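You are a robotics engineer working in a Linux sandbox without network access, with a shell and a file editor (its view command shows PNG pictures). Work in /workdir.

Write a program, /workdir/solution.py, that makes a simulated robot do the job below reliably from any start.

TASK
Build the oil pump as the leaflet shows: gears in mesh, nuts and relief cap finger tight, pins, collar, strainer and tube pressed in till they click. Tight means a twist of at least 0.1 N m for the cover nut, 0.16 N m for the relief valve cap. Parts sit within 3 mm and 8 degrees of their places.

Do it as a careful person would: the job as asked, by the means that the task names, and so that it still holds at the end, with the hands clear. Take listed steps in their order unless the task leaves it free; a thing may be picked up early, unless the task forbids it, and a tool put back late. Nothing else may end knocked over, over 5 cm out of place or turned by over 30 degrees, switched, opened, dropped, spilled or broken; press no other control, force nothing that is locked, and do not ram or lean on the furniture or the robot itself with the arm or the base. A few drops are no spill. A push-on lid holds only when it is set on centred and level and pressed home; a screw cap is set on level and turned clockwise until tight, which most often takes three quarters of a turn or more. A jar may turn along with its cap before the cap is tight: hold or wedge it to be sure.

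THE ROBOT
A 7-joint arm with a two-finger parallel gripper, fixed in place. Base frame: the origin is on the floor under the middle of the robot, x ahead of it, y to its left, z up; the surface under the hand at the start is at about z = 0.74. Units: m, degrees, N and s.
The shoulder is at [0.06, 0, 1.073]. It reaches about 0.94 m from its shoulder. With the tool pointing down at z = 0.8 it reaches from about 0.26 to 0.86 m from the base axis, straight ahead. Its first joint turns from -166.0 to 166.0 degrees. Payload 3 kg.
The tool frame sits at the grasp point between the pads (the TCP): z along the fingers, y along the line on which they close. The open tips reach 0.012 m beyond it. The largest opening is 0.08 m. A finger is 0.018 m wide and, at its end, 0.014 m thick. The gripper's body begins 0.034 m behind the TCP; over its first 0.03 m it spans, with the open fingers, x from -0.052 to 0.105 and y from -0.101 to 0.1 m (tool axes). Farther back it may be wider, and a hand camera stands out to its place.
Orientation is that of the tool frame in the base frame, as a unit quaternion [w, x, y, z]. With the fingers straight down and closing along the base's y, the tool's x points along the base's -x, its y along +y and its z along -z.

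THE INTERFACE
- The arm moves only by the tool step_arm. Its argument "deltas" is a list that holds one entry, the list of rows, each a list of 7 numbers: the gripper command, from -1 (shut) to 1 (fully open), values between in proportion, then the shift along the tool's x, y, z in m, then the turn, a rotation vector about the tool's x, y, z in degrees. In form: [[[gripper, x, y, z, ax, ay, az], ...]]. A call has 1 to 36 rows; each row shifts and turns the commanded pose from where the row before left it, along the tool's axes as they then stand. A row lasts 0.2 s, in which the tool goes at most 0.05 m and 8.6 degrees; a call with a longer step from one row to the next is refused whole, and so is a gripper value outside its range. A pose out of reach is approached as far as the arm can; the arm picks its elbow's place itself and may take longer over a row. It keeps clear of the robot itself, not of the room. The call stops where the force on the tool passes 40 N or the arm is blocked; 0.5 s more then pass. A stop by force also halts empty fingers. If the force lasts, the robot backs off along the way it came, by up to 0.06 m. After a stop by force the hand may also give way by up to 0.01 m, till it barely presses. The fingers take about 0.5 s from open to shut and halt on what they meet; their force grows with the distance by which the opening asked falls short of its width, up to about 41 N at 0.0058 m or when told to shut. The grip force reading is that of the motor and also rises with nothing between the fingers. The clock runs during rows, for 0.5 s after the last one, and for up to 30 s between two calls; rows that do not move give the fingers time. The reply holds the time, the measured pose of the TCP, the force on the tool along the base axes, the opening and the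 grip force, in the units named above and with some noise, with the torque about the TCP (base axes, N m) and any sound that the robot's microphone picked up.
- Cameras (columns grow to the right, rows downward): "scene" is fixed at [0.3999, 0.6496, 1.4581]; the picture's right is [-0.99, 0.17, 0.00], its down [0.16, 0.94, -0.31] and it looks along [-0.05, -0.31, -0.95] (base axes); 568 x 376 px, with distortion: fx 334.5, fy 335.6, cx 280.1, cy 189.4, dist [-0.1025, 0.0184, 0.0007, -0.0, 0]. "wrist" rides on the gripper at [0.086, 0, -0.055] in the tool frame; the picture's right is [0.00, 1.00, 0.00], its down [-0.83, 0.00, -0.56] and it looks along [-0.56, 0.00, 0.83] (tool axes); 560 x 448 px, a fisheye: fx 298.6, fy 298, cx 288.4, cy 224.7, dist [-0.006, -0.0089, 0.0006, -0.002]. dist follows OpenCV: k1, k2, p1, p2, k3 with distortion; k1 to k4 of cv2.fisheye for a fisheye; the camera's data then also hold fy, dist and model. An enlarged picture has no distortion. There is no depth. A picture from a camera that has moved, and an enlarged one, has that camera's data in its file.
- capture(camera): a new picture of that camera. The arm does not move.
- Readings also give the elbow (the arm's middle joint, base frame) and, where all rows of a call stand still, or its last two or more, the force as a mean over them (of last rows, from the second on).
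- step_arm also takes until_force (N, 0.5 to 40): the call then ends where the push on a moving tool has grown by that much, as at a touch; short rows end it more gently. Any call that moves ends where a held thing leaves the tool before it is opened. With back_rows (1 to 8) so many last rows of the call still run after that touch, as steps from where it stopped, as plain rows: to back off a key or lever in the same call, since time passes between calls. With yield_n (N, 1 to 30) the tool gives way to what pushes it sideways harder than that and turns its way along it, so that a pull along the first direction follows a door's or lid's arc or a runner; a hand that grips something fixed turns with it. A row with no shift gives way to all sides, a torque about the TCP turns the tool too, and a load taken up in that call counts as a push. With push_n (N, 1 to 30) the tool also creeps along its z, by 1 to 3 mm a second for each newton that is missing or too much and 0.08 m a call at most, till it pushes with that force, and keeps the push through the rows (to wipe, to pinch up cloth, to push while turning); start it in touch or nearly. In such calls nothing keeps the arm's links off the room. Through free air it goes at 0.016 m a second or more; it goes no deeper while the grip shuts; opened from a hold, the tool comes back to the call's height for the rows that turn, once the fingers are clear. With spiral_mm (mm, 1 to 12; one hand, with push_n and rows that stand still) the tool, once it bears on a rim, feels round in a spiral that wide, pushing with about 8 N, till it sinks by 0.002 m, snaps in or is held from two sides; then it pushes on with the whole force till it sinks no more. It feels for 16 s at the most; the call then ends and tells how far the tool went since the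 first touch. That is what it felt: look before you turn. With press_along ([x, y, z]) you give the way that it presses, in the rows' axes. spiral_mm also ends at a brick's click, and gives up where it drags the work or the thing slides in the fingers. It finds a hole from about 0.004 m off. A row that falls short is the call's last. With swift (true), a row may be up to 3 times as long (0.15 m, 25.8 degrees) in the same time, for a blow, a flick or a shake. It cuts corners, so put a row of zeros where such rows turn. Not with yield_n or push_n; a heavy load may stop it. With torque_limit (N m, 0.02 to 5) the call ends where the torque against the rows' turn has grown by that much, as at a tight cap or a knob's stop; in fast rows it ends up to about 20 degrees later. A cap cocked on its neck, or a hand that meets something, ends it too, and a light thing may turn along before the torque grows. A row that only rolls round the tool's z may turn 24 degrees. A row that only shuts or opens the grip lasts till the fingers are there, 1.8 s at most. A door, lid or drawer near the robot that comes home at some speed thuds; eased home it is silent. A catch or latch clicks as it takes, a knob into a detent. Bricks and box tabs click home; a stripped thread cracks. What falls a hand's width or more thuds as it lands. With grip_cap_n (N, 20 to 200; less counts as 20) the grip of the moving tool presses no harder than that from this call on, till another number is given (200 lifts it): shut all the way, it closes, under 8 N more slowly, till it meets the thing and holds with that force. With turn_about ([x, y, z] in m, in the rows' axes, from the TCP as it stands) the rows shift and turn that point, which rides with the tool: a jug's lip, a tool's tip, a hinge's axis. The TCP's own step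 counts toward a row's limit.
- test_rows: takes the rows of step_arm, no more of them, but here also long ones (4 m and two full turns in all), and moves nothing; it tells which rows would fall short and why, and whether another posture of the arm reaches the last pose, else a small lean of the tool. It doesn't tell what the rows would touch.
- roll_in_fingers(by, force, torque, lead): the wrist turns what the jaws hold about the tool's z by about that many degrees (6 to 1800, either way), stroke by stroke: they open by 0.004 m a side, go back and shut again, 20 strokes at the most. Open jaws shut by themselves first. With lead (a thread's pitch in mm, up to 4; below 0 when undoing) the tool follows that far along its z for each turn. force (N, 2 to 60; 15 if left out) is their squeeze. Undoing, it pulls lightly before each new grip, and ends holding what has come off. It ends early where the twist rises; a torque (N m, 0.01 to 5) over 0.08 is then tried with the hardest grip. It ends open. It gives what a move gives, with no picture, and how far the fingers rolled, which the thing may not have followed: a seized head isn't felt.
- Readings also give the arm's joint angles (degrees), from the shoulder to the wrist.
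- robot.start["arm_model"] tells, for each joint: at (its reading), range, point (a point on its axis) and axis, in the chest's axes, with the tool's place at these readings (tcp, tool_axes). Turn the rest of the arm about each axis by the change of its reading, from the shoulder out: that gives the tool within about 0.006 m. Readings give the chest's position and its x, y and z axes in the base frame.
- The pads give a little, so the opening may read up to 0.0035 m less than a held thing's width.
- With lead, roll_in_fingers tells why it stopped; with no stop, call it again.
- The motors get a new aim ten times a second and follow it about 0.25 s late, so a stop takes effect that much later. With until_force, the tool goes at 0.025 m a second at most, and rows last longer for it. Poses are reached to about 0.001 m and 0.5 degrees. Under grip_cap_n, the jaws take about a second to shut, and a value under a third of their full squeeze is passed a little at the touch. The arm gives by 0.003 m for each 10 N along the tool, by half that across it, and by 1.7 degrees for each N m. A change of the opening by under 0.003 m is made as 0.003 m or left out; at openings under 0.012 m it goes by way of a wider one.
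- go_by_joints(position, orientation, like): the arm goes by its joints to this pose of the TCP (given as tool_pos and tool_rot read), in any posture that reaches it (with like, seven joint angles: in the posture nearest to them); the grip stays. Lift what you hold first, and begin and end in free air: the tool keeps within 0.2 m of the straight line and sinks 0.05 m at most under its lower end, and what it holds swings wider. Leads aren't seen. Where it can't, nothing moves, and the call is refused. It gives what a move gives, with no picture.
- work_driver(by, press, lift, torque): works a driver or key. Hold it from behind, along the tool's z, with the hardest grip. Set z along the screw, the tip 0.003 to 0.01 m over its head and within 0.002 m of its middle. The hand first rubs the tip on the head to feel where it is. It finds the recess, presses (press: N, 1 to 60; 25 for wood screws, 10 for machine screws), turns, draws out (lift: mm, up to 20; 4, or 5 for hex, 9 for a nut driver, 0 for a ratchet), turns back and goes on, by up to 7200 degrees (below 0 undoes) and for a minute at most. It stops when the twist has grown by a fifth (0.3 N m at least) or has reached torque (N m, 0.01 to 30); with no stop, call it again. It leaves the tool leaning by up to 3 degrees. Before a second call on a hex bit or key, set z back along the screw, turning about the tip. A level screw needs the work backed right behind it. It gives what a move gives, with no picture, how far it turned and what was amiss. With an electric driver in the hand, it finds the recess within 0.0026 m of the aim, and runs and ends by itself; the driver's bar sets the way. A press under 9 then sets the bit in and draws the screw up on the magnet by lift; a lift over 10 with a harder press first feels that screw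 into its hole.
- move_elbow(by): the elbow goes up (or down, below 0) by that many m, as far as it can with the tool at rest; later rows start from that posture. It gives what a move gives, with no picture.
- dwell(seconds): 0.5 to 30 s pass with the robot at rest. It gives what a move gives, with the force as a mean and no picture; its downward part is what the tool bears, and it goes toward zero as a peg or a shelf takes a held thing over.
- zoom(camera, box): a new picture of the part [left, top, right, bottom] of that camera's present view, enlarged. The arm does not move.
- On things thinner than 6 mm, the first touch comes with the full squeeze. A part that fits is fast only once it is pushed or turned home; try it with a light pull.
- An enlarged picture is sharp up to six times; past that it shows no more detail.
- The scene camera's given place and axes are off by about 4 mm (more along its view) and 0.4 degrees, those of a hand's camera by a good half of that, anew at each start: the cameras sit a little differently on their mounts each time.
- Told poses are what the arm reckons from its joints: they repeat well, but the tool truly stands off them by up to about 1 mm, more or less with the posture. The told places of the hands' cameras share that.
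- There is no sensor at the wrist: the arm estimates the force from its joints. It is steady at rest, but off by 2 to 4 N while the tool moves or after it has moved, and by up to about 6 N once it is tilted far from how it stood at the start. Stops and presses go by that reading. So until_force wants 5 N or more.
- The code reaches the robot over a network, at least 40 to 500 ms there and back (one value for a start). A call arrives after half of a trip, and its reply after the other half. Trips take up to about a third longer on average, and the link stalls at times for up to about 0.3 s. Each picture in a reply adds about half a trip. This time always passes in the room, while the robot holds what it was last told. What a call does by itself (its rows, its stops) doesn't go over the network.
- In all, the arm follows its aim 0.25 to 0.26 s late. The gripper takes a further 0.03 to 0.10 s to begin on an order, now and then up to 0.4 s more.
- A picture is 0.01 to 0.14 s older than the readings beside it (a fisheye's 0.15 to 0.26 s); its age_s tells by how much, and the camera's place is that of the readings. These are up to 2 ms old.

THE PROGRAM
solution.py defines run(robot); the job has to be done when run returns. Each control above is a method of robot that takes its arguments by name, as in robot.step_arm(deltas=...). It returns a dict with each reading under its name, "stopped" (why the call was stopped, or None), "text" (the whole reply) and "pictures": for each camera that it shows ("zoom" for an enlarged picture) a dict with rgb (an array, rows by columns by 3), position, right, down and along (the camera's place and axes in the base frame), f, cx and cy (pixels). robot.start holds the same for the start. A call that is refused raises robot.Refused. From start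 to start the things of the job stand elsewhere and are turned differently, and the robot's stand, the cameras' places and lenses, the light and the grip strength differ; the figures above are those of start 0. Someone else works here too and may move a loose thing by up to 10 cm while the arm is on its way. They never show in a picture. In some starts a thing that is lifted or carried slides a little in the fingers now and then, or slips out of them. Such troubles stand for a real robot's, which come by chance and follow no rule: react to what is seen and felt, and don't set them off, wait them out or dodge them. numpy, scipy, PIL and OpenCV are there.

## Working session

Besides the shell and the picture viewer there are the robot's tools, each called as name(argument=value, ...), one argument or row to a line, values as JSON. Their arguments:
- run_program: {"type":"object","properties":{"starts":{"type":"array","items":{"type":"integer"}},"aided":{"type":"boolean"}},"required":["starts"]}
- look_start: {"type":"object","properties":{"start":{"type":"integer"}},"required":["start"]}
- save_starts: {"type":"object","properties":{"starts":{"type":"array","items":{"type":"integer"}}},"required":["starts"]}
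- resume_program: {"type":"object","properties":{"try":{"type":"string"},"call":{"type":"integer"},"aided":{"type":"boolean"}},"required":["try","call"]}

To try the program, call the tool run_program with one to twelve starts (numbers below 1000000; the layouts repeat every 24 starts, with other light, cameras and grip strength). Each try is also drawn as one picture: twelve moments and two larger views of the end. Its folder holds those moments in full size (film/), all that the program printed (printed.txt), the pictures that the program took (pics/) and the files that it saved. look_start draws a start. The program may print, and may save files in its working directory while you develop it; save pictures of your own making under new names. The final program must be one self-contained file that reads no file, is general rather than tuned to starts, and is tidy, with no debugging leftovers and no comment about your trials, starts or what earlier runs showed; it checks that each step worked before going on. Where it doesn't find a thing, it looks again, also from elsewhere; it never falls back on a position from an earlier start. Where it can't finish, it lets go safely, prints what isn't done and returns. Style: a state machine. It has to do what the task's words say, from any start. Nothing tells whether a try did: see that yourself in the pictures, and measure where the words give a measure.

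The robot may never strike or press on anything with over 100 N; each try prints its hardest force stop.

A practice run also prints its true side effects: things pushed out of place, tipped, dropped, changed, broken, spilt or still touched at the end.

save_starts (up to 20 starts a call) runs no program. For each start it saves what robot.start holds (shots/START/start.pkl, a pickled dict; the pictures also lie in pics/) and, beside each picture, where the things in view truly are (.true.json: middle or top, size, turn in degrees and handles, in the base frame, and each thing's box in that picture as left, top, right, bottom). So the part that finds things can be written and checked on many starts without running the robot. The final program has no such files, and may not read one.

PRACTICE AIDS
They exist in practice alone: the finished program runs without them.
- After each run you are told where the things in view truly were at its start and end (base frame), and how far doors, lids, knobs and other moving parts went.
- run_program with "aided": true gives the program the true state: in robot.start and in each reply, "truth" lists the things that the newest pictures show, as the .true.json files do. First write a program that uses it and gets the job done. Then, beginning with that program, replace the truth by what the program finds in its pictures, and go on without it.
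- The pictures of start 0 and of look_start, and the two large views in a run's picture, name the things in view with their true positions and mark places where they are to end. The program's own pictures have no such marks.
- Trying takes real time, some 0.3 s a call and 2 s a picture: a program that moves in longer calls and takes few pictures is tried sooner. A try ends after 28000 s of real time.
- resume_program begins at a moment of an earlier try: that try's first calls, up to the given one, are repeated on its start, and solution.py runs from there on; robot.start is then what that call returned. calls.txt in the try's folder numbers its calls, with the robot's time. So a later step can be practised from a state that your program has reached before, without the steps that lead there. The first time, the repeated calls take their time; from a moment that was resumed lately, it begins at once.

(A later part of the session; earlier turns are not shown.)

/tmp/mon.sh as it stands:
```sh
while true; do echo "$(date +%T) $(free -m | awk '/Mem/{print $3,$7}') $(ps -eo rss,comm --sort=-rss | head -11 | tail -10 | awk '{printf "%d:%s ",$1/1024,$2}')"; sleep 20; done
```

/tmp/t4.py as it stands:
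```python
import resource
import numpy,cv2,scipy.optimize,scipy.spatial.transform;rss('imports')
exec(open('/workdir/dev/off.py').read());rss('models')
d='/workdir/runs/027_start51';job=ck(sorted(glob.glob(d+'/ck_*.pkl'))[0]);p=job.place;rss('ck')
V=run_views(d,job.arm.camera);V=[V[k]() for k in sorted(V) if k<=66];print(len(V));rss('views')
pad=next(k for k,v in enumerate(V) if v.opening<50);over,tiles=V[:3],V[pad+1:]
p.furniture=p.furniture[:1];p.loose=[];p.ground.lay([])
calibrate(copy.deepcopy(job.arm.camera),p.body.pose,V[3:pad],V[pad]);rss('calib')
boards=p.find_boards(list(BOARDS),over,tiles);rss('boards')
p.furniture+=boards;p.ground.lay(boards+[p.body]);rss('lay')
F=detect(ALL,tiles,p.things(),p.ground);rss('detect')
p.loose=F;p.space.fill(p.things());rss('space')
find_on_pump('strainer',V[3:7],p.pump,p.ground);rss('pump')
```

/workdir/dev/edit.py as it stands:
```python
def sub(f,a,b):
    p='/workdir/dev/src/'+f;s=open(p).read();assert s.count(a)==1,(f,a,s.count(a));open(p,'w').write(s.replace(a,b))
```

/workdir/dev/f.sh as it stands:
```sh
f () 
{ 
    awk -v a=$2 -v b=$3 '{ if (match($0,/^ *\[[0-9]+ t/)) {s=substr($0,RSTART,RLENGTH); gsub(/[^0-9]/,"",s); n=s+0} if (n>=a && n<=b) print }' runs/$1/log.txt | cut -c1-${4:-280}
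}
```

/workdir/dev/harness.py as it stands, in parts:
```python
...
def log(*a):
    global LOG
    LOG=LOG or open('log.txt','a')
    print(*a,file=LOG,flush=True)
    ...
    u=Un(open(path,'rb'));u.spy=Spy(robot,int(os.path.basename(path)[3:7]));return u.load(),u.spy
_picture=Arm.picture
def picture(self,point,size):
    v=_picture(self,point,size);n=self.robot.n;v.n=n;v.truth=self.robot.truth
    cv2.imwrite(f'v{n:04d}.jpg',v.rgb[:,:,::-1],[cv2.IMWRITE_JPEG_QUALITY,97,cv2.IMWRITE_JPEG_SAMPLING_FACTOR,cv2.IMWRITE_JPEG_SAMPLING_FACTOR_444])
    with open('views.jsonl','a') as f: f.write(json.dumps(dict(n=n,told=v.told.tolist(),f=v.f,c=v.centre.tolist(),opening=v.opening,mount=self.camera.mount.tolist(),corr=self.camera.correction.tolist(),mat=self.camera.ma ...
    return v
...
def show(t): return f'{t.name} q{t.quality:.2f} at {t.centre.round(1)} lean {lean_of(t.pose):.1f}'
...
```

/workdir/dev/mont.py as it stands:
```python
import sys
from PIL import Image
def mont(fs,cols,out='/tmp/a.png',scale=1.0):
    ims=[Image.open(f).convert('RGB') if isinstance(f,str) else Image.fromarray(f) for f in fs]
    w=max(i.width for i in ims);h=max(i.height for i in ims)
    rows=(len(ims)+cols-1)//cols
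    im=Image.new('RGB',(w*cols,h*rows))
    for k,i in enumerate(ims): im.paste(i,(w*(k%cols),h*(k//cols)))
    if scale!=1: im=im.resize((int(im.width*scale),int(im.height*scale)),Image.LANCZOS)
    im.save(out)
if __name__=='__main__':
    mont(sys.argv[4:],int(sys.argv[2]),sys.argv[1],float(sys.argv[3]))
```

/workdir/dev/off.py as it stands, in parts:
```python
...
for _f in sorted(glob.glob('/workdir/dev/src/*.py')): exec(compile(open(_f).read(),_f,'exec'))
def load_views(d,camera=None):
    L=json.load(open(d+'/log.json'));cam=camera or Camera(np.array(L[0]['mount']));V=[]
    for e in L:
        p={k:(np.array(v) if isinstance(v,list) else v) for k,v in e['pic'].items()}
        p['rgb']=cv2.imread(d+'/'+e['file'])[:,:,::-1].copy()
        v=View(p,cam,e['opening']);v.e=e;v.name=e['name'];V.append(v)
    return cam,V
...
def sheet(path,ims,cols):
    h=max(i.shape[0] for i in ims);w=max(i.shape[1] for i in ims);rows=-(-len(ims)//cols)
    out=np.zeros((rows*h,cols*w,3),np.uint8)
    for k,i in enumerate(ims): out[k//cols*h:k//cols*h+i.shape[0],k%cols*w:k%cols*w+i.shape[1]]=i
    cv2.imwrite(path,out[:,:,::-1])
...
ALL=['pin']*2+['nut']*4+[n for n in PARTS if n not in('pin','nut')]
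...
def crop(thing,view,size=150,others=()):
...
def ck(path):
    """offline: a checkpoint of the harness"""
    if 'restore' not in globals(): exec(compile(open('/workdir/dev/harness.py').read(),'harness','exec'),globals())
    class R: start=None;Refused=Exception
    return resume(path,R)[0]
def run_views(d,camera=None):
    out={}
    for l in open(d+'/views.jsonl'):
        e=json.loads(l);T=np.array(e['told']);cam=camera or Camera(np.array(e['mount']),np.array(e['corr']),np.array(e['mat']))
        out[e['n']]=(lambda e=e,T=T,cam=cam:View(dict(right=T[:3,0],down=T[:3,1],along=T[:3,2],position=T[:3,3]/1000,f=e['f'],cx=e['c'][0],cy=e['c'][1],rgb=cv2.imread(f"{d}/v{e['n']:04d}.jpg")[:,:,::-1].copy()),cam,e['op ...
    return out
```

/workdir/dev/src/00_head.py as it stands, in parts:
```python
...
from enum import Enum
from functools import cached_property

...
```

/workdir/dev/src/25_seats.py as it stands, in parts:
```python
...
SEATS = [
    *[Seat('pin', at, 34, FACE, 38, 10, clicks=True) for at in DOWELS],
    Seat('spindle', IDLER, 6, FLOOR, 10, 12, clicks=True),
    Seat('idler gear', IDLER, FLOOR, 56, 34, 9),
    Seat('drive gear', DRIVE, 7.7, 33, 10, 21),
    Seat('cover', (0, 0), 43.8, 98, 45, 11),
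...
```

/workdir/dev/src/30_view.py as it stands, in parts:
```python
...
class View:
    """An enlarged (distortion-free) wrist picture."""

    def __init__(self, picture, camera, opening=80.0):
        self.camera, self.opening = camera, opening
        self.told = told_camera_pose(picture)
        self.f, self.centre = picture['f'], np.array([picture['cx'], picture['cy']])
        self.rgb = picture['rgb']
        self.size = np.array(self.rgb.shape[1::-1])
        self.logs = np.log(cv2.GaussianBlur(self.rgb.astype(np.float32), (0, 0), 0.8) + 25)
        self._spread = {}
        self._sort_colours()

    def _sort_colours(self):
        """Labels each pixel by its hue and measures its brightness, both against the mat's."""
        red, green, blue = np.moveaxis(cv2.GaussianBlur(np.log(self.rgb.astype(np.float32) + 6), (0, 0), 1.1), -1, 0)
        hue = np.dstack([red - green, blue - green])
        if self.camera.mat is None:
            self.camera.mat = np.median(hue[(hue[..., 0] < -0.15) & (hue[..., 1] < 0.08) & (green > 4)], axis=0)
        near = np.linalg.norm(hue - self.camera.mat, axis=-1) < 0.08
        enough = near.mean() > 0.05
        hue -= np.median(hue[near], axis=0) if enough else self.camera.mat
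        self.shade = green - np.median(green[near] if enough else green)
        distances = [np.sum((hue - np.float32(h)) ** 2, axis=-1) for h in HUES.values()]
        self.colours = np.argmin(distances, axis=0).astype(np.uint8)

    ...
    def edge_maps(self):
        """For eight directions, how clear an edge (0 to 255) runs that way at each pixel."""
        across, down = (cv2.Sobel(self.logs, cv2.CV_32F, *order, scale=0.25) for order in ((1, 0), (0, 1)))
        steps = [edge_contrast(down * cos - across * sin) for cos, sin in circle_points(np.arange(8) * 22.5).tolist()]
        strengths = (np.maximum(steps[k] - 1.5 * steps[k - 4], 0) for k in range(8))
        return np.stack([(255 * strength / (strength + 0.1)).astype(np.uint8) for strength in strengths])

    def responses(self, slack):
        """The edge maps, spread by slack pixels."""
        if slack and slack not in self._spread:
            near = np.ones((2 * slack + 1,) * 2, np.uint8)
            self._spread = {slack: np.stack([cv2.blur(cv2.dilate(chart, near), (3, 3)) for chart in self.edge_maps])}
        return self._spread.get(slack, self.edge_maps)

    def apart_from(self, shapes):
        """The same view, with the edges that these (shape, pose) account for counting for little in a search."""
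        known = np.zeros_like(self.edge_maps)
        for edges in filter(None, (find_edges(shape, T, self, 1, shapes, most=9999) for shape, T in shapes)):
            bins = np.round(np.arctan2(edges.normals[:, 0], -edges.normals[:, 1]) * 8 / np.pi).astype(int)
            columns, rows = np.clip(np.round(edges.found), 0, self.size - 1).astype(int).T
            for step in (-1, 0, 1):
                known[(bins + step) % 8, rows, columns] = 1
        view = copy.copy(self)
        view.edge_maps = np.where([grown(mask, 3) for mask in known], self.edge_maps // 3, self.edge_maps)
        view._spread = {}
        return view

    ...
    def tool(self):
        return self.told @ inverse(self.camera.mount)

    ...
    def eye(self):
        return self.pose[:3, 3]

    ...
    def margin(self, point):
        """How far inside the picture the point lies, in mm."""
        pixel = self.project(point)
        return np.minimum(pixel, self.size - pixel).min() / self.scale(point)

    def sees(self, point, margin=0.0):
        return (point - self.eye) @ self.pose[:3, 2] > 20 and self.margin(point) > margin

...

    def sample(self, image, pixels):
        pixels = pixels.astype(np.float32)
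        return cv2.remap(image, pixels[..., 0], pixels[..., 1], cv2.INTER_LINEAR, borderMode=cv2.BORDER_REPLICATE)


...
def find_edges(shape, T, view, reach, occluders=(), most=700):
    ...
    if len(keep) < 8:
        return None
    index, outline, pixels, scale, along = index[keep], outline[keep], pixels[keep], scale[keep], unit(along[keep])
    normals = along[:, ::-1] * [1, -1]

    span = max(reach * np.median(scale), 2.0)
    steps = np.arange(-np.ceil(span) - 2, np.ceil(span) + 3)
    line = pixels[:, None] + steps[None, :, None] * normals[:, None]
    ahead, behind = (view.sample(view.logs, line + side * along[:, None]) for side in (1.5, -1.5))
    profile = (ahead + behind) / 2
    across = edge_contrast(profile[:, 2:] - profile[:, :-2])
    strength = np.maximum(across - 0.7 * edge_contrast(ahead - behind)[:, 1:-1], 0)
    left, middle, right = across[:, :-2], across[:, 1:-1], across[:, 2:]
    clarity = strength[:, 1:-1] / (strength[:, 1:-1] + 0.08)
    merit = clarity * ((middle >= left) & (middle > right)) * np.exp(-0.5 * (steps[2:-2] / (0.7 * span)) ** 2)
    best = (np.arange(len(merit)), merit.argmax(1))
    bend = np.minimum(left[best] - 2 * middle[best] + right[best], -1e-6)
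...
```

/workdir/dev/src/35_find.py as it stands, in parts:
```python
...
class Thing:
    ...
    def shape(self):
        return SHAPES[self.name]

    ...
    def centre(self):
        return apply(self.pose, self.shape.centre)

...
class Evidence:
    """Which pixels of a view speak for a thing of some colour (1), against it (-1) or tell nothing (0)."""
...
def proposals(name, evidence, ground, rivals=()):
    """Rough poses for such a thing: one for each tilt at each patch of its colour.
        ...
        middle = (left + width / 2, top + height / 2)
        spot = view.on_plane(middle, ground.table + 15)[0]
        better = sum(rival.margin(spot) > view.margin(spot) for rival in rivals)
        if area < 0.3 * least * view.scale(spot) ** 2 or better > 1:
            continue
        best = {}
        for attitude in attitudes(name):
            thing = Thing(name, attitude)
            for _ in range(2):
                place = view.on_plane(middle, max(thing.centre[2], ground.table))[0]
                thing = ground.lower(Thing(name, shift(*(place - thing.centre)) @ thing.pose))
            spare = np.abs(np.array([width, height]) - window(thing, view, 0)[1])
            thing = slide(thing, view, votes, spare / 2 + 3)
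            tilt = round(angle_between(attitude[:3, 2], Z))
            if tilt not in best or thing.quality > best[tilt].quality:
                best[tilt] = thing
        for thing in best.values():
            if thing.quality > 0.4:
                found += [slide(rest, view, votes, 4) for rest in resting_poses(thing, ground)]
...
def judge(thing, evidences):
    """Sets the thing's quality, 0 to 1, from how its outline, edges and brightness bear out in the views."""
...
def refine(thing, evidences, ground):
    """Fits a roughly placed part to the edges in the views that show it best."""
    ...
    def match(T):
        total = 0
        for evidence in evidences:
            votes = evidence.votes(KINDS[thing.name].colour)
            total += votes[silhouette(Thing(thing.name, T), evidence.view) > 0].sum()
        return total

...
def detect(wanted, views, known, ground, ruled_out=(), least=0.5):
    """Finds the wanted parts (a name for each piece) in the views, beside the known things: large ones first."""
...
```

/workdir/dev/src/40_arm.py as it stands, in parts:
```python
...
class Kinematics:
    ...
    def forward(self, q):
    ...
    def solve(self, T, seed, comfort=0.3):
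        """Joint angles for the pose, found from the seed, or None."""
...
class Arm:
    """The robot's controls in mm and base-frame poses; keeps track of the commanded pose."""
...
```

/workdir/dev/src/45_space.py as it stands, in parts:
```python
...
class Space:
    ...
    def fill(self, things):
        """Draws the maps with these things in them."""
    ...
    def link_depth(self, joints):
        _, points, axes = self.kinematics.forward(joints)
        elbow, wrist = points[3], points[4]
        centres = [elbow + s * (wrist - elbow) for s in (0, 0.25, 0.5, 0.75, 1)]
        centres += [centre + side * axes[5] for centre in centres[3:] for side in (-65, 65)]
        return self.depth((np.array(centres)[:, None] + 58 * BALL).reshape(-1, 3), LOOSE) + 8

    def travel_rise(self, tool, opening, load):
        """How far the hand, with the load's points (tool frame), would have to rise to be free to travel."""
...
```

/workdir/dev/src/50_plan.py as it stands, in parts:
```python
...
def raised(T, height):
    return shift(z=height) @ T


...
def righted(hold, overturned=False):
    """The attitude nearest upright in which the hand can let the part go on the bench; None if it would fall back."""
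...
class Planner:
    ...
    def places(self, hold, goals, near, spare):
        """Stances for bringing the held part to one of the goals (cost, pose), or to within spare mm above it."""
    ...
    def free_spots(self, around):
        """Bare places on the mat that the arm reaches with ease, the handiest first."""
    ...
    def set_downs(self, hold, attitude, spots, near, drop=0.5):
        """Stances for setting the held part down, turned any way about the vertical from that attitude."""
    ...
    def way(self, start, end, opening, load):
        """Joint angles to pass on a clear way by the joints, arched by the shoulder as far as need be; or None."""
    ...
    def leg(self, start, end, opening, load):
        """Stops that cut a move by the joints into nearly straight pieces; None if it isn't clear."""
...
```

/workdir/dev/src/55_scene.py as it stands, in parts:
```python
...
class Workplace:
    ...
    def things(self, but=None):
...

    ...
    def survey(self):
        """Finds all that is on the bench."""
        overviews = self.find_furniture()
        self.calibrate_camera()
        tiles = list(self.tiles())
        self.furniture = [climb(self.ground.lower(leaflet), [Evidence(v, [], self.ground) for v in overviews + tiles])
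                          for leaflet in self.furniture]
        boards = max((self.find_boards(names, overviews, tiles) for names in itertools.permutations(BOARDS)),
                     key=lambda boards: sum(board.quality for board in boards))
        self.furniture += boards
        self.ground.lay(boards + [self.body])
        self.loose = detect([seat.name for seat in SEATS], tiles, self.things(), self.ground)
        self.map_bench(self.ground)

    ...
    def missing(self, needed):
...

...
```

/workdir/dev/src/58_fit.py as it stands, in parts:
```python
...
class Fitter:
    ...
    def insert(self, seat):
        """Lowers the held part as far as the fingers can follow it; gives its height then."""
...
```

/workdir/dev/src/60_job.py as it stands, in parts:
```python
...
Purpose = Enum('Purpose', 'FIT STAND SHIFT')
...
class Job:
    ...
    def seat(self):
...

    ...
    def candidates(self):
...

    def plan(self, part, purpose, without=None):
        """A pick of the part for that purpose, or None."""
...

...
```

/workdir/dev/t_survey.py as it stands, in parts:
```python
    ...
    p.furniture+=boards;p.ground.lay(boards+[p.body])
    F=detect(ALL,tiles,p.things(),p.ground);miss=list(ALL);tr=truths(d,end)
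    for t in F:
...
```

View /tmp/m.png

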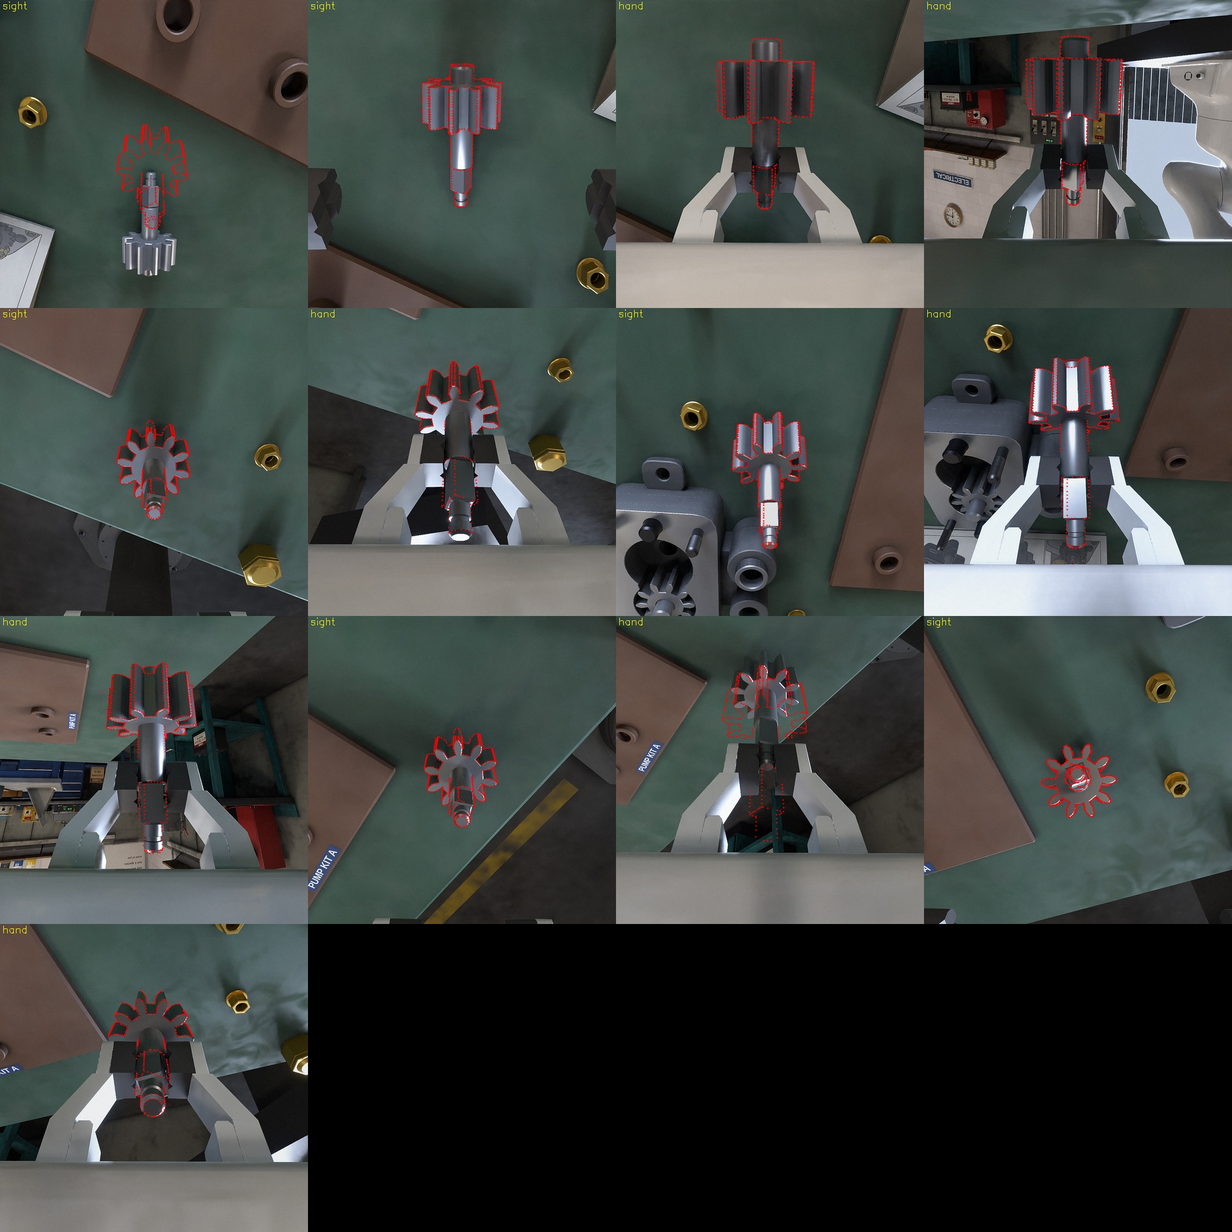

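```bash
cd /workdir; grep -H "^ inspect" runs/02[5-8]_*/log.txt | python3 -c "
import sys,re
R=[]
for l in sys.stdin:
    m=re.match(r'runs/(.*?)/log.txt: inspect (.*) support ([\d.]+) moved (\[.*?\]) turned (\[.*?\])',l)
    if m: R.append((float(m[3]),m[1],m[2],m[4],m[5]))
R.sort();print(len(R))
for r in R[:14]: print(f'{r[0]:.2f}',*r[1:])
import numpy as np
print('largest moves')
for r in sorted(R,key=lambda r:-max(abs(float(x)) for x in r[3][1:-1].split()))[:10]: print(f'{r[0]:.2f}',*r[1:])
"; . dev/f.sh; f 028_start76 188 203 200 | cut -c1-200; echo; f 028_start80 505 516 200 | grep -v "^      [a-z ]* q"; for r in 72 73 76 77 79 80 81 83; do grep -h "missing \['" runs/028_start$r/log.txt | head -1; done
```

```text
1228
0.17 028_start83 drive gear [ 0.77 -0.3   1.28] [-0.18  7.   -0.1 ]
0.44 027_start51 plunger [-0.29  0.03 -0.15] [ 0.02 -1.8   0.  ]
0.44 026_start30 plunger [-0.04 -0.08  0.15] [-0.   1.3 -0. ]
0.44 028_start77 sprocket [ 0.18 -0.02  0.39] [  -0.99   -0.5  -100.72]
0.49 026_start29 plunger [0.85 0.1  0.72] [-0.19 -3.54  0.07]
0.49 026_start29 plunger [-0.04  0.07  0.06] [-0.1  -6.71  0.01]
0.50 027_start51 plunger [-0.82  0.2  -1.2 ] [-0.22  4.37  0.31]
0.53 027_start51 plunger [-0.02 -0.01 -0.03] [ 0.13 -0.17  0.03]
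0.55 026_start29 plunger [-0.03  0.01 -0.03] [-0.05 -0.01  0.05]
0.56 026_start29 plunger [0.45 0.14 1.11] [-0.37 -5.08 -0.02]
0.56 026_start30 plunger [0.11 0.05 1.04] [-0.22 -0.4  -0.05]
0.57 027_start51 plunger [-0.11  0.01  1.35] [-0.23 -4.74 -0.  ]
0.58 028_start80 spring [-0.24 -0.03 -2.01] [ 0.   -0.01 -0.01]
0.58 026_start32 pin [-0.93  0.06  0.14] [0.06 5.63 0.02]
largest moves
0.67 026_start30 cover [0.19 0.46 7.58] [-0.07 -0.42  0.14]
0.72 028_start77 plunger [ 0.39 -0.03  4.76] [ 0.64 -0.06  0.05]
0.69 025_start2 drive gear [ 0.31 -0.11  3.69] [-0.07  2.26 -0.39]
0.70 026_start28 pin [-1.53  0.03  3.51] [0.03 8.85 0.02]
0.65 027_start51 plunger [0.77 0.15 3.06] [ 0.01 23.16 -0.78]
0.66 027_start52 pin [-1.09  0.07  3.05] [-0.04 10.48 -0.08]
0.88 026_start29 cap [0.82 0.06 2.85] [-0.17  2.6  -0.39]
0.67 027_start50 drive gear [-0.84 -0.12  2.79] [ 1.54 -4.58  0.59]
0.90 026_start28 pin [ 1.14  0.06 -2.76] [-0.07 -8.76 -0.24]
0.84 027_start51 plunger [ 2.63  0.1  -0.47] [-0.04  7.59 -0.22]
[188 t296] step 2 check -> CHOOSE cpu 0.2 
[188 t296] step 2 choose -> APPROACH cpu 0.3 spindle q0.71 at [328.2 632.3 748.7] lean 90.2 STAND joints [ 68.  46.  -1. 105.  -2.  18.   8.]
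 sight spindle q0.71 at [328.2 632.3 748.7] lean 90.2 -> spindle q0.90 at [327.8 632.9 748.6] lean 90.1 truth [329. 632. 747.] yaw 151.0 tilt 90 {'foot_top_z': [0.74, 0.754]}
[192 t302] step 2 approach -> GRASP cpu 0.5 
 inspect spindle support 0.8532755474841883 moved [-0.18 -0.08 -0.27] turned [0.06 0.47 0.65] centre in tool [-11.83  -0.13   9.35] world [327.66 632.77 778.95] lean 89.5 truth [328. 632. 777.] yaw -2
[199 t311] step 2 grasp -> SET_DOWN cpu 0.4 
[200 t313] set_down TROUBLE there is no clear way for the arm
[202 t316] step 2 recover -> SET_DOWN cpu 0.0 
 inspect spindle support 0.8748367851846768 moved [0.02 0.1  0.03] turned [ 0.03  0.04 -0.38] centre in tool [-11.81  -0.03   9.38] world [327.28 632.62 792.47] lean 6.3 truth [328. 631. 791.] yaw 176

[505 t1200] step 8 screw -> CHECK cpu 0.3 
 measure nut q 0.93 [-51.94  30.06  54.2 ] home 53.8 yaw -30.2 truth [402. 448. 800.] yaw 152.0 tilt 0 {'foot_top_z': [0.794, 0.806]}
[507 t1201] step 9 check -> CHOOSE cpu 0.4 
[507 t1201] step 9 choose -> SEARCH cpu 1.9 
[514 t1212] step 9 search -> CHOOSE cpu 1.2 
      missing []
[514 t1212] step 9 choose -> APPROACH cpu 0.1 nut q0.72 at [257.6 271.7 746.2] lean 0.3 FIT joints [ 54.  18.   0. 164.   0.  -2. -85.]
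 sight nut q0.72 at [257.6 271.7 746.2] lean 0.3 -> nut q0.90 at [257.6 271.6 746.2] lean 0.3 truth [259. 273. 746.] yaw -11.0 tilt 0 {'foot_top_z': [0.74, 0.752]}
      missing ['nut']
      missing ['idler gear']
```

```bash
cd /workdir; python3 dev/sumlog.py 028_start7 | grep -v "inspect\|measure spring\|SHIFT\|REFUSED\|-> FINISH\|END fit" | cut -c1-170
```

```text
== 028_start72
[65 t91] step 0 survey -> SEARCH cpu 44.7
      missing ['nut']
[138 t214] step 0 search -> CHOOSE cpu 8.8
[180 t272] inserted pin to 32.4 at [-0.27  1.5 ]
[185 t289] measure pin q 0.85 [54.93  0.02 35.41] home 34 yaw -0.9 truth [424. 432. 785.] yaw 136.0 tilt 4 {'foot_top_z': [0.774, 0.797]}
[408 t592] spiral p [443.3 455.2 817. ] F [-2.5 -0.5  8.2] M [ 
[408 t592] inserted nut to 61.8 at [-1.19  0.02]
[444 t795] spiral p [327.4 486.2 816.8] F [-1.  -0.6  8.7] M [ 
[543 t1398] spiral p [415.4 535.5 810.7] F [-0.6 -2.2  5.8] M [0
step times [290, 69, 73, 62, 36, 39, 203, 200, 201, 195, 42, 34, 135, 37, 46, 79, 107]
== 028_start73
   [512 t1380.9] step_arm 8 p [377.  472.7 810.3] F [ 1.2 -0.5  1.2] M [0.01 0.03 0.14] w 14.6 g 42 stopped in row 4: the force on the tool passed its limit at 40 N (the 
[758 t1833] inserted strainer to 26.9 at [ 0.02 -1.92]
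step times [203, 123, 90, 36, 73, 42, 185, 195, 196, 201, 41, 37, 171, 38, 51, 84, 84]
== 028_start76
[200 t313] set_down TROUBLE there is no clear way for the arm
[297 t447] measure drive gear q 0.66 [-20.06  -0.35   8.73] home 7.7 yaw 6.1 truth [368. 478. 793.] yaw 3.0 tilt 0 {'foot_top_z': [0.748, 0.838]}
[318 t473] spiral p [350.4 466.4 811.6] F [ 0.8 -1.4  4.5] M [0
step times [189, 107, 78, 36, 38, 45, 195, 195, 193, 193, 40, 35, 133, 39, 48, 101, 85]
== 028_start77
   [150 t222.4] go_by_joints  p [246.9 364.8 806.7] F [ 1.3  0.3 -0.4] M [-0.11  0.32  0.09] w 0.0 g 35 the held thing left the tool; the commanded pose is now the measur
[150 t222] set_down TROUBLE the arm was stopped on its way
[152 t224] step 1 recover -> SEARCH cpu 0.0
[159 t233] step 1 search -> CHOOSE cpu 0.7
   [286 t400.4] step_arm 2 p [349.3 586.9 808.3] F [3.4 0.5 0. ] M [-0.05  0.49  0.09] w 0.0 g 0 stopped in row 2: the force on the tool passed its limit at 40 N (the rea
[335 t457] spiral p [349.7 585.4 796.2] F [ 1.6 -0.4  3. ] M [-
[368 t515] measure drive gear q 0.75 [-19.92  -0.03   9.09] home 7.7 yaw 6.5 truth [363. 549. 793.] yaw 117.0 tilt 0 {'foot_top_z': [0.748, 0.838]}
   [379 t531.9] step_arm 2 p [397.9 293.4 797.1] F [ 0.5  1.3 -2.3] M [-0.2   0.17  0.06] w 0.0 g 31 stopped in row 2: the held thing left the tool; the commanded pose is
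[381 t533] grasp TROUBLE the cover slipped out of the fingers
[383 t536] step 5 recover -> SEARCH cpu 0.0
[390 t546] step 5 search -> CHOOSE cpu 3.1
   [823 t1783.1] go_by_joints  p [433.5 476.9 897. ] F [-3.1  3.6 -2.5] M [-0.22 -0.17  0.25] w 0.0 g 35 the held thing left the tool; the commanded pose is now the measu
[823 t1783] align TROUBLE the arm was stopped on its way
[825 t1786] step 16 recover -> SEARCH cpu 0.0
[832 t1793] step 16 search -> CHOOSE cpu 6.3
step times [176, 156, 72, 80, 33, 72, 183, 186, 192, 212, 56, 30, 130, 37, 44, 76, 141]
== 028_start79
step times [179, 96, 75, 38, 34, 37, 191, 184, 177, 186, 31, 30, 141, 35, 43, 99, 78]
```

```bash
cd /workdir; cat > /tmp/t6.py <<'EOF'
exec(open('/workdir/dev/off.py').read())
d='/workdir/runs/028_start76';job=ck(d+'/ck_0188_s2.pkl');p=job.place;arm=job.arm;K=arm.kinematics
t=job.candidates()[0];pick=job.plan(t,Purpose.STAND);print(pick.joints)
p.loose.remove(t);p.hold=hold=pick.hold;tool=raised(pick.tool,30);q=K.solve(tool,pick.joints,0)
p.space.fill(p.things());spots=p.planner.free_spots(np.r_[t.centre[:2],p.ground.table])
for st in p.planner.set_downs(hold,righted(hold),spots,q)[:3]:
    end=raised(st.tool,25);load=hold.load
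    first,last=(raised(T,max(p.space.travel_rise(T,14,load)+8,0)) for T in (tool,end))
    q0=K.solve(first,q,0);q1=K.solve(last,K.solve(end,st.joints,0),0)
    print(st.joints,st.tool[:3,3],'rise',first[2,3]-tool[2,3],last[2,3]-end[2,3],q0,q1,p.planner.way(q0,q1,14,load) is not None if q1 is not None else None)
    if q1 is None: continue
    print(' link',p.space.link_depth(q0),p.space.link_depth(q1))
    for lift in (0,5,10,17,26,38):
        s=np.eye(7)[1]*lift;route=[q0,q0-s,q1-s,q1]
        out=[]
        for a,b in zip(route,route[1:]):
            path=a+np.linspace(0,1,25)[:,None]*(b-a)
            out.append((round(max(p.space.travel_rise(K.forward(x)[0],14,load) for x in path)),round(max(p.space.link_depth(x) for x in path)),p.planner.leg(a,b,14,load) is not None))
        print('  ',lift,out)
EOF
cd /tmp; python3 t6.py
```

```text
[ 68.17  45.82  -1.08 104.69  -1.94  17.58   8.31]
[ 84.11  77.72 -11.45  49.26 -48.32  96.18 -48.92] [373.48 611.03 781.17] rise 5.355341635974355 7.663224476455184 [ 68.14  41.2   -1.03 106.54  -1.93  20.34   8.2 ] [ 84.65  72.24 -11.54  54.65 -48.83  96.01 -49.2 ] True
 link -116.34024667825474 -58.79405211377116
   0 [(-8, -116, True), (55, -59, False), (-8, -59, True)]
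   5 [(-8, -116, True), (-5, -116, True), (-8, -59, True)]
   10 [(-8, -116, True), (-68, -175, True), (-8, -59, True)]
   17 [(-8, -116, True), (-143, -258, True), (-8, -59, True)]
   26 [(-8, -116, True), (-261, -364, True), (-8, -59, True)]
   38 [(-8, -116, True), (-415, -458, True), (-8, -59, True)]
```

```bash
cd /workdir; sed -n '196,206p' runs/028_start76/calls.txt | cut -c1-250; cat >> /tmp/t6.py <<'EOF'
print('--- with seen pose')
job=ck(d+'/ck_0188_s2.pkl');p=job.place;arm=job.arm
t=job.candidates()[0];V=run_views(d,arm.camera);v=V[192]();t.pose=refine(t,[Evidence(v,p.things(but=t),p.ground)],p.ground).pose
arm.joints=K.solve(v.tool,pick.joints,0);pick=job.plan(t,Purpose.STAND);print(pick.joints)
p.loose.remove(t);p.hold=hold=pick.hold;tool=raised(pick.tool,30);q=K.solve(tool,pick.joints,0)
p.space.fill(p.things());spots=p.planner.free_spots(np.r_[t.centre[:2],p.ground.table])
for st in p.planner.set_downs(hold,righted(hold),spots,q)[:6]:
    end=raised(st.tool,25);load=hold.load
    first,last=(raised(T,max(p.space.travel_rise(T,14,load)+8,0)) for T in (tool,end))
    q0=K.solve(first,q,0);q1=K.solve(last,K.solve(end,st.joints,0),0)
    print(st.joints,st.tool[:3,3],'rise',first[2,3]-tool[2,3],last[2,3]-end[2,3],q1,p.planner.way(q0,q1,14,load) is not None if q1 is not None else None)
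    for lift in (0,5,10,17,26,38):
        s=np.eye(7)[1]*lift;route=[q0,q0-s,q1-s,q1]
        out=[]
        for a,b in zip(route,route[1:]):
            path=a+np.linspace(0,1,25)[:,None]*(b-a)
            out.append((round(max(p.space.travel_rise(K.forward(x)[0],14,load) for x in path)),round(max(p.space.link_depth(x) for x in path)),p.planner.leg(a,b,14,load) is not None))
        if p.planner.way(q0,q1,14,load) is None: print('  ',lift,out)
EOF
cd /tmp; python3 t6.py | sed -n '/--- with/,$p' | cut -c1-200 | head -30
```

```text
196 308.8 s step_arm
197 310.0 s step_arm
198 311.2 s dwell
199 311.4 s zoom
200 312.9 s step_arm
201 314.1 s dwell
202 315.7 s step_arm
203 317.8 s go_by_joints
204 319.7 s go_by_joints
205 320.7 s step_arm
206 321.9 s dwell
--- with seen pose
[ 68.15  45.87  -1.02 104.59  -1.84  17.62   7.86]
[ 80.63  55.2    1.1   90.84 -86.75  71.27 -35.86] [321.76 632.96 781.17] rise 5.355341635974355 19.702069622794056 [ 80.41  49.22   1.39  94.58 -86.04  71.57 -38.22] True
[ 99.01  57.92 -22.09  91.51 -70.38  58.22 -38.16] [321.76 632.96 781.17] rise 5.355341635974355 19.702069622794056 [ 99.9   51.98 -22.88  95.24 -70.76  58.73 -40.52] True
```

```bash
cd /tmp; python3 t4.py
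```

```text
imports 89 89
models 144 144
ck 144 144
21
views 315 295
calib 333 333
boards 395 396
lay 406 387
detect 414 414
space 414 414
pump 434 414
```

```bash
cd /workdir; grep -n "\.rgb\|\.logs\|\.shade\|\.sample\|_spread" dev/src/*.py | cut -c1-170; python3 - <<'EOF'
import sys; sys.path.insert(0,'/workdir/dev')
from edit import sub
sub('30_view.py','''    """An enlarged (distortion-free) wrist picture."""

''','''    """An enlarged (distortion-free) wrist picture."""
    GRADE = 1e-4    # the step in which the logs of its colours are kept

''')
sub('30_view.py','''        self.rgb = picture['rgb']
        self.size = np.array(self.rgb.shape[1::-1])
        self.logs = np.log(cv2.GaussianBlur(self.rgb.astype(np.float32), (0, 0), 0.8) + 25)
        self._spread = {}
        self._sort_colours()

    def _sort_colours(self):
''','''        rgb = picture['rgb'].astype(np.float32)
        self.size = np.array(rgb.shape[1::-1])
        self.logs = (np.log(cv2.GaussianBlur(rgb, (0, 0), 0.8) + 25) / self.GRADE).astype(np.uint16)
        self._sort_colours(rgb)

    def _sort_colours(self, rgb):
''')
sub('30_view.py',"np.log(self.rgb.astype(np.float32) + 6)","np.log(rgb + 6)")
sub('30_view.py',"self.shade = green - np.median(green[near] if enough else green)","self.shade = (green - np.median(green[near] if enough else green)).astype(np.float16)")
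sub('30_view.py',"across, down = (cv2.Sobel(self.logs, cv2.CV_32F, *order, scale=0.25) for order in ((1, 0), (0, 1)))","across, down = (cv2.Sobel(self.logs, cv2.CV_32F, *order, scale=self.GRADE / 4) for order in ((1, 0), (0, 1)))")
sub('30_view.py','''    def responses(self, slack):
        """The edge maps, spread by slack pixels."""
        if slack and slack not in self._spread:
            near = np.ones((2 * slack + 1,) * 2, np.uint8)
            self._spread = {slack: np.stack([cv2.blur(cv2.dilate(chart, near), (3, 3)) for chart in self.edge_maps])}
        return self._spread.get(slack, self.edge_maps)
''','''    @lru_cache(maxsize=4)
    def responses(self, slack):
        """The edge maps, spread by slack pixels."""
        if not slack:
            return self.edge_maps
        near = np.ones((2 * slack + 1,) * 2, np.uint8)
        return np.stack([cv2.blur(cv2.dilate(chart, near), (3, 3)) for chart in self.edge_maps])
''')
sub('30_view.py','''        view._spread = {}
''','')
sub('00_head.py','from functools import cached_property','from functools import cached_property, lru_cache')
sub('30_view.py','''    def sample(self, image, pixels):
        pixels = pixels.astype(np.float32)
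        return cv2.remap(image, pixels[..., 0], pixels[..., 1], cv2.INTER_LINEAR, borderMode=cv2.BORDER_REPLICATE)
''','''    def sample(self, pixels):
        """The logs of the colours at these places."""
        columns, rows = np.moveaxis(pixels.astype(np.float32), -1, 0)
        return cv2.remap(self.logs, columns, rows, cv2.INTER_LINEAR, borderMode=cv2.BORDER_REPLICATE) * self.GRADE
''')
sub('30_view.py','view.sample(view.logs, line','view.sample(line')
KEEP='''_view_init=View.__init__
def _keep_rgb(self,picture,*a,**k): _view_init(self,picture,*a,**k);self.rgb=picture['rgb']
if not hasattr(View,'keeps'): View.__init__=_keep_rgb;View.keeps=True
'''
s=open('dev/harness.py').read().replace("_picture=Arm.picture\n",KEEP.replace('_view_init','_view_init2')+"_picture=Arm.picture\n");open('dev/harness.py','w').write(s)
s=open('dev/off.py').read().replace("def load_views(",KEEP+"def load_views(");open('dev/off.py','w').write(s)
EOF
cd /tmp; python3 t4.py; (timeout 280 python3 /workdir/dev/t_survey.py 028_start72 028_start83 026_start33 028_start80| cut -c1-300) & (timeout 280 python3 /workdir/dev/t_pump.py 0 1 4 6 8 9 11); wait
```

```text
dev/src/30_view.py:25:        self.rgb = picture['rgb']
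dev/src/30_view.py:26:        self.size = np.array(self.rgb.shape[1::-1])
dev/src/30_view.py:27:        self.logs = np.log(cv2.GaussianBlur(self.rgb.astype(np.float32), (0, 0), 0.8) + 25)
dev/src/30_view.py:28:        self._spread = {}
dev/src/30_view.py:33:        red, green, blue = np.moveaxis(cv2.GaussianBlur(np.log(self.rgb.astype(np.float32) + 6), (0, 0), 1.1), -1, 0)
dev/src/30_view.py:40:        self.shade = green - np.median(green[near] if enough else green)
dev/src/30_view.py:47:        across, down = (cv2.Sobel(self.logs, cv2.CV_32F, *order, scale=0.25) for order in ((1, 0), (0, 1)))
dev/src/30_view.py:54:        if slack and slack not in self._spread:
dev/src/30_view.py:56:            self._spread = {slack: np.stack([cv2.blur(cv2.dilate(chart, near), (3, 3)) for chart in self.edge_maps])}
dev/src/30_view.py:57:        return self._spread.get(slack, self.edge_maps)
dev/src/30_view.py:69:        view._spread = {}
dev/src/30_view.py:74:            return (self.shade > 0.35) & ~self.shows('mat')
dev/src/30_view.py:76:            return self.shows('grey') & (self.shade > 0.1)
dev/src/30_view.py:78:            core = self.shows('grey') & (self.shade < -0.35)
dev/src/30_view.py:162:    ahead, behind = (view.sample(view.logs, line + side * along[:, None]) for side in (1.5, -1.5))
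dev/src/35_find.py:194:            shades.append(np.median(cut(evidence.view.shade, origin, size)[bare]))
dev/src/35_find.py:201:    off_shade = max(kind.shade[0] - shade, shade - kind.shade[1], 0)
dev/src/35_find.py:390:            mat = (view.shows('mat') & (view.shade > -0.8)).astype(np.uint8)
imports 89 89
models 144 144
ck 144 144
21
views 266 266
calib 282 282
boards 316 316
lay 323 304
detect 328 328
space 328 328
pump 344 344
0 start50 idler gear 289 q 0.51 err 1.2 tilt 0/0 sunk -0.3 cpu 4
1 start50 drive gear 408 q 0.27 err 2.4 tilt 86/81 sunk 4.7 cpu 9
4 start52 nut 482 q 0.57 err 1.3 tilt 103/105 sunk -0.9 cpu 4
6 start54 nut 523 q 0.63 err 2.2 tilt 2/0 sunk -2.1 cpu 5
8 start54 plunger 1113 q 0.43 err 1.7 tilt 1/0 sunk -0.1 cpu 4
9 start54 cap 1212 q 0.65 err 2.6 tilt 17/26 sunk 1.5 cpu 5
11 start58 pin 195 q 0.23 err 4.4 tilt 7/107 sunk 2.7 cpu 2
028_start72 8+31s missing ['nut'] board B q0.71 moved 0 board A q0.78 moved 0 ([np.float64(1.42), np.float64(1.5)]) (tube q0.66 tilt 93) [pin q0.60 d0.9 tilt 90/90]
028_start83 10+31s missing ['idler gear'] board A q0.81 moved 0 board B q0.74 moved 0 ([np.float64(1.55), np.float64(1.55)]) (tube q0.78 tilt 94) [pin q0.73 d0.8 tilt 84/90]
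026_start33 10+29s missing [] board A q0.73 moved 2 board B q0.76 moved 1 ([np.float64(1.49), np.float64(1.44)]) [drive gear q0.62 d0.8 tilt 0/0] (tube q0.84 tilt 93)
028_start80 9+25s missing [] board A q0.81 moved 0 board B q0.77 moved 0 ([np.float64(1.57), np.float64(1.57)]) (tube q0.62 tilt 93)
```

```bash
cd /workdir; for r in 72 83; do awk '/survey ->/{s=1} /search ->/{s=2} /choose ->/{exit} s&&/^      [a-z]/{print s,$0}' runs/028_start$r/log.txt | awk '{k=$0; sub(/^[12] +/,"",k); if ($1==1) a[k]=1; else if (!(k in a)) print}'; done; cat > /tmp/t8.py <<'EOF'
exec(open('/workdir/dev/off.py').read())
ims=[]
for r,name in (('028_start72','nut'),('028_start83','idler gear')):
    d='/workdir/runs/'+r;job=ck(sorted(glob.glob(d+'/ck_*.pkl'))[0]);p=job.place
    V=run_views(d,job.arm.camera);V=[V[k]() for k in sorted(V) if k<=65];pad=next(k for k,v in enumerate(V) if v.opening<50);tiles=V[pad+1:]
    t=[t for t in p.loose if t.name==name][-1];print(show(t),'mat margin',p.ground.margin(t.centre))
    E=[Evidence(v,p.things(but=t),p.ground) for v in tiles]
    for e in E:
        if e.view.sees(t.centre,-10): print('  margin',e.view.margin(t.centre).round(),[round(x.quality,2) for x in proposals(name,e,p.ground,tiles) if np.linalg.norm(x.centre-t.centre)<20],round(judge(t,[e]).quality,2));ims.append(crop(t,e.view,200))
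    print(' refined',show(refine(t,E,p.ground)))
sheet('/tmp/m.png',ims,6)
EOF
cd /tmp; python3 t8.py
```

```text
2       nut q0.71 at [774.  283.2 747. ] lean 0.2
2       missing []
2       idler gear q0.68 at [107.5 566.5 753.3] lean 0.3
2       missing []
nut q0.71 at [774.  283.2 747. ] lean 0.2 mat margin 194.9246392035525
  margin 9.0 [] 0.0
  margin 85.0 [0.89, 0.88, 0.87] 0.71
  margin 153.0 [0.91, 0.91, 0.88] 0.74
  margin 9.0 [] 0.78
 refined nut q0.74 at [774.  283.4 747. ] lean 0.0
idler gear q0.68 at [107.5 566.5 753.3] lean 0.3 mat margin 40.626271173322664
  margin 96.0 [0.77, 0.72] 0.68
  margin 90.0 [0.73, 0.69] 0.61
 refined idler gear q0.68 at [107.9 566.2 753.4] lean 0.5
```

View /tmp/m.png

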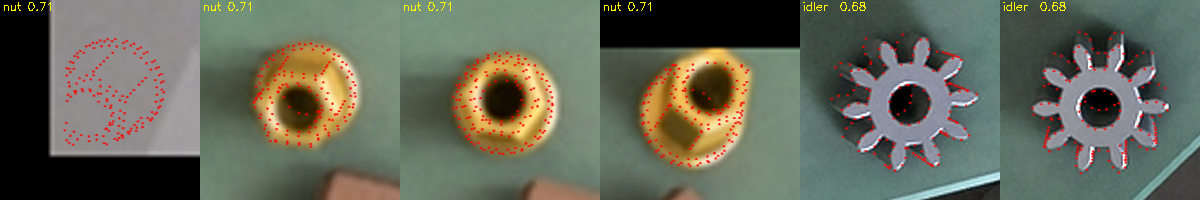

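```bash
cd /workdir; python3 - <<'EOF'
import sys; sys.path.insert(0,'/workdir/dev')
from edit import sub
sub('55_scene.py','''        self.loose = detect([seat.name for seat in SEATS], tiles, self.things(), self.ground)
''','''        for _ in range(2):
            self.loose += detect(self.missing(seat.name for seat in SEATS), tiles, self.things(), self.ground)
''')
s=open('dev/t_survey.py').read().replace("F=detect(ALL,tiles,p.things(),p.ground);","p.loose=F=detect(ALL,tiles,p.things(),p.ground);F+=detect(p.missing(ALL),tiles,p.things(),p.ground);");open('dev/t_survey.py','w').write(s)
EOF
awk 'length>120 {print FILENAME":"FNR": "$0}' dev/src/*.py; cd /tmp; (timeout 280 python3 /workdir/dev/t_survey.py 028_start72 028_start73| cut -c1-300) & (timeout 280 python3 /workdir/dev/t_survey.py 028_start83 028_start79| cut -c1-300); wait; cd /workdir; dev/build.sh dev/harness.py dev/joblog.py
nohup bash /tmp/mon.sh > /tmp/mon.log 2>&1 &
```

```text
028_start83 9+31s missing [] board A q0.81 moved 0 board B q0.74 moved 0 ([np.float64(1.55), np.float64(1.55)]) (tube q0.78 tilt 94) [pin q0.73 d0.8 tilt 84/90]
028_start79 9+32s missing [] board A q0.74 moved 0 board B q0.80 moved 0 ([np.float64(1.54), np.float64(1.54)]) (tube q0.81 tilt 94) [pin q0.60 d0.7 tilt 90/90]
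028_start72 9+33s missing [] board B q0.71 moved 0 board A q0.78 moved 0 ([np.float64(1.42), np.float64(1.5)]) (tube q0.66 tilt 93) [pin q0.60 d0.9 tilt 90/90]
028_start73 9+33s missing [] board A q0.76 moved 0 board B q0.70 moved 0 ([np.float64(1.46), np.float64(1.41)]) [sprocket q0.62 d1.6 tilt 0/0] (tube q0.76 tilt 93)
2675 solution.py
```

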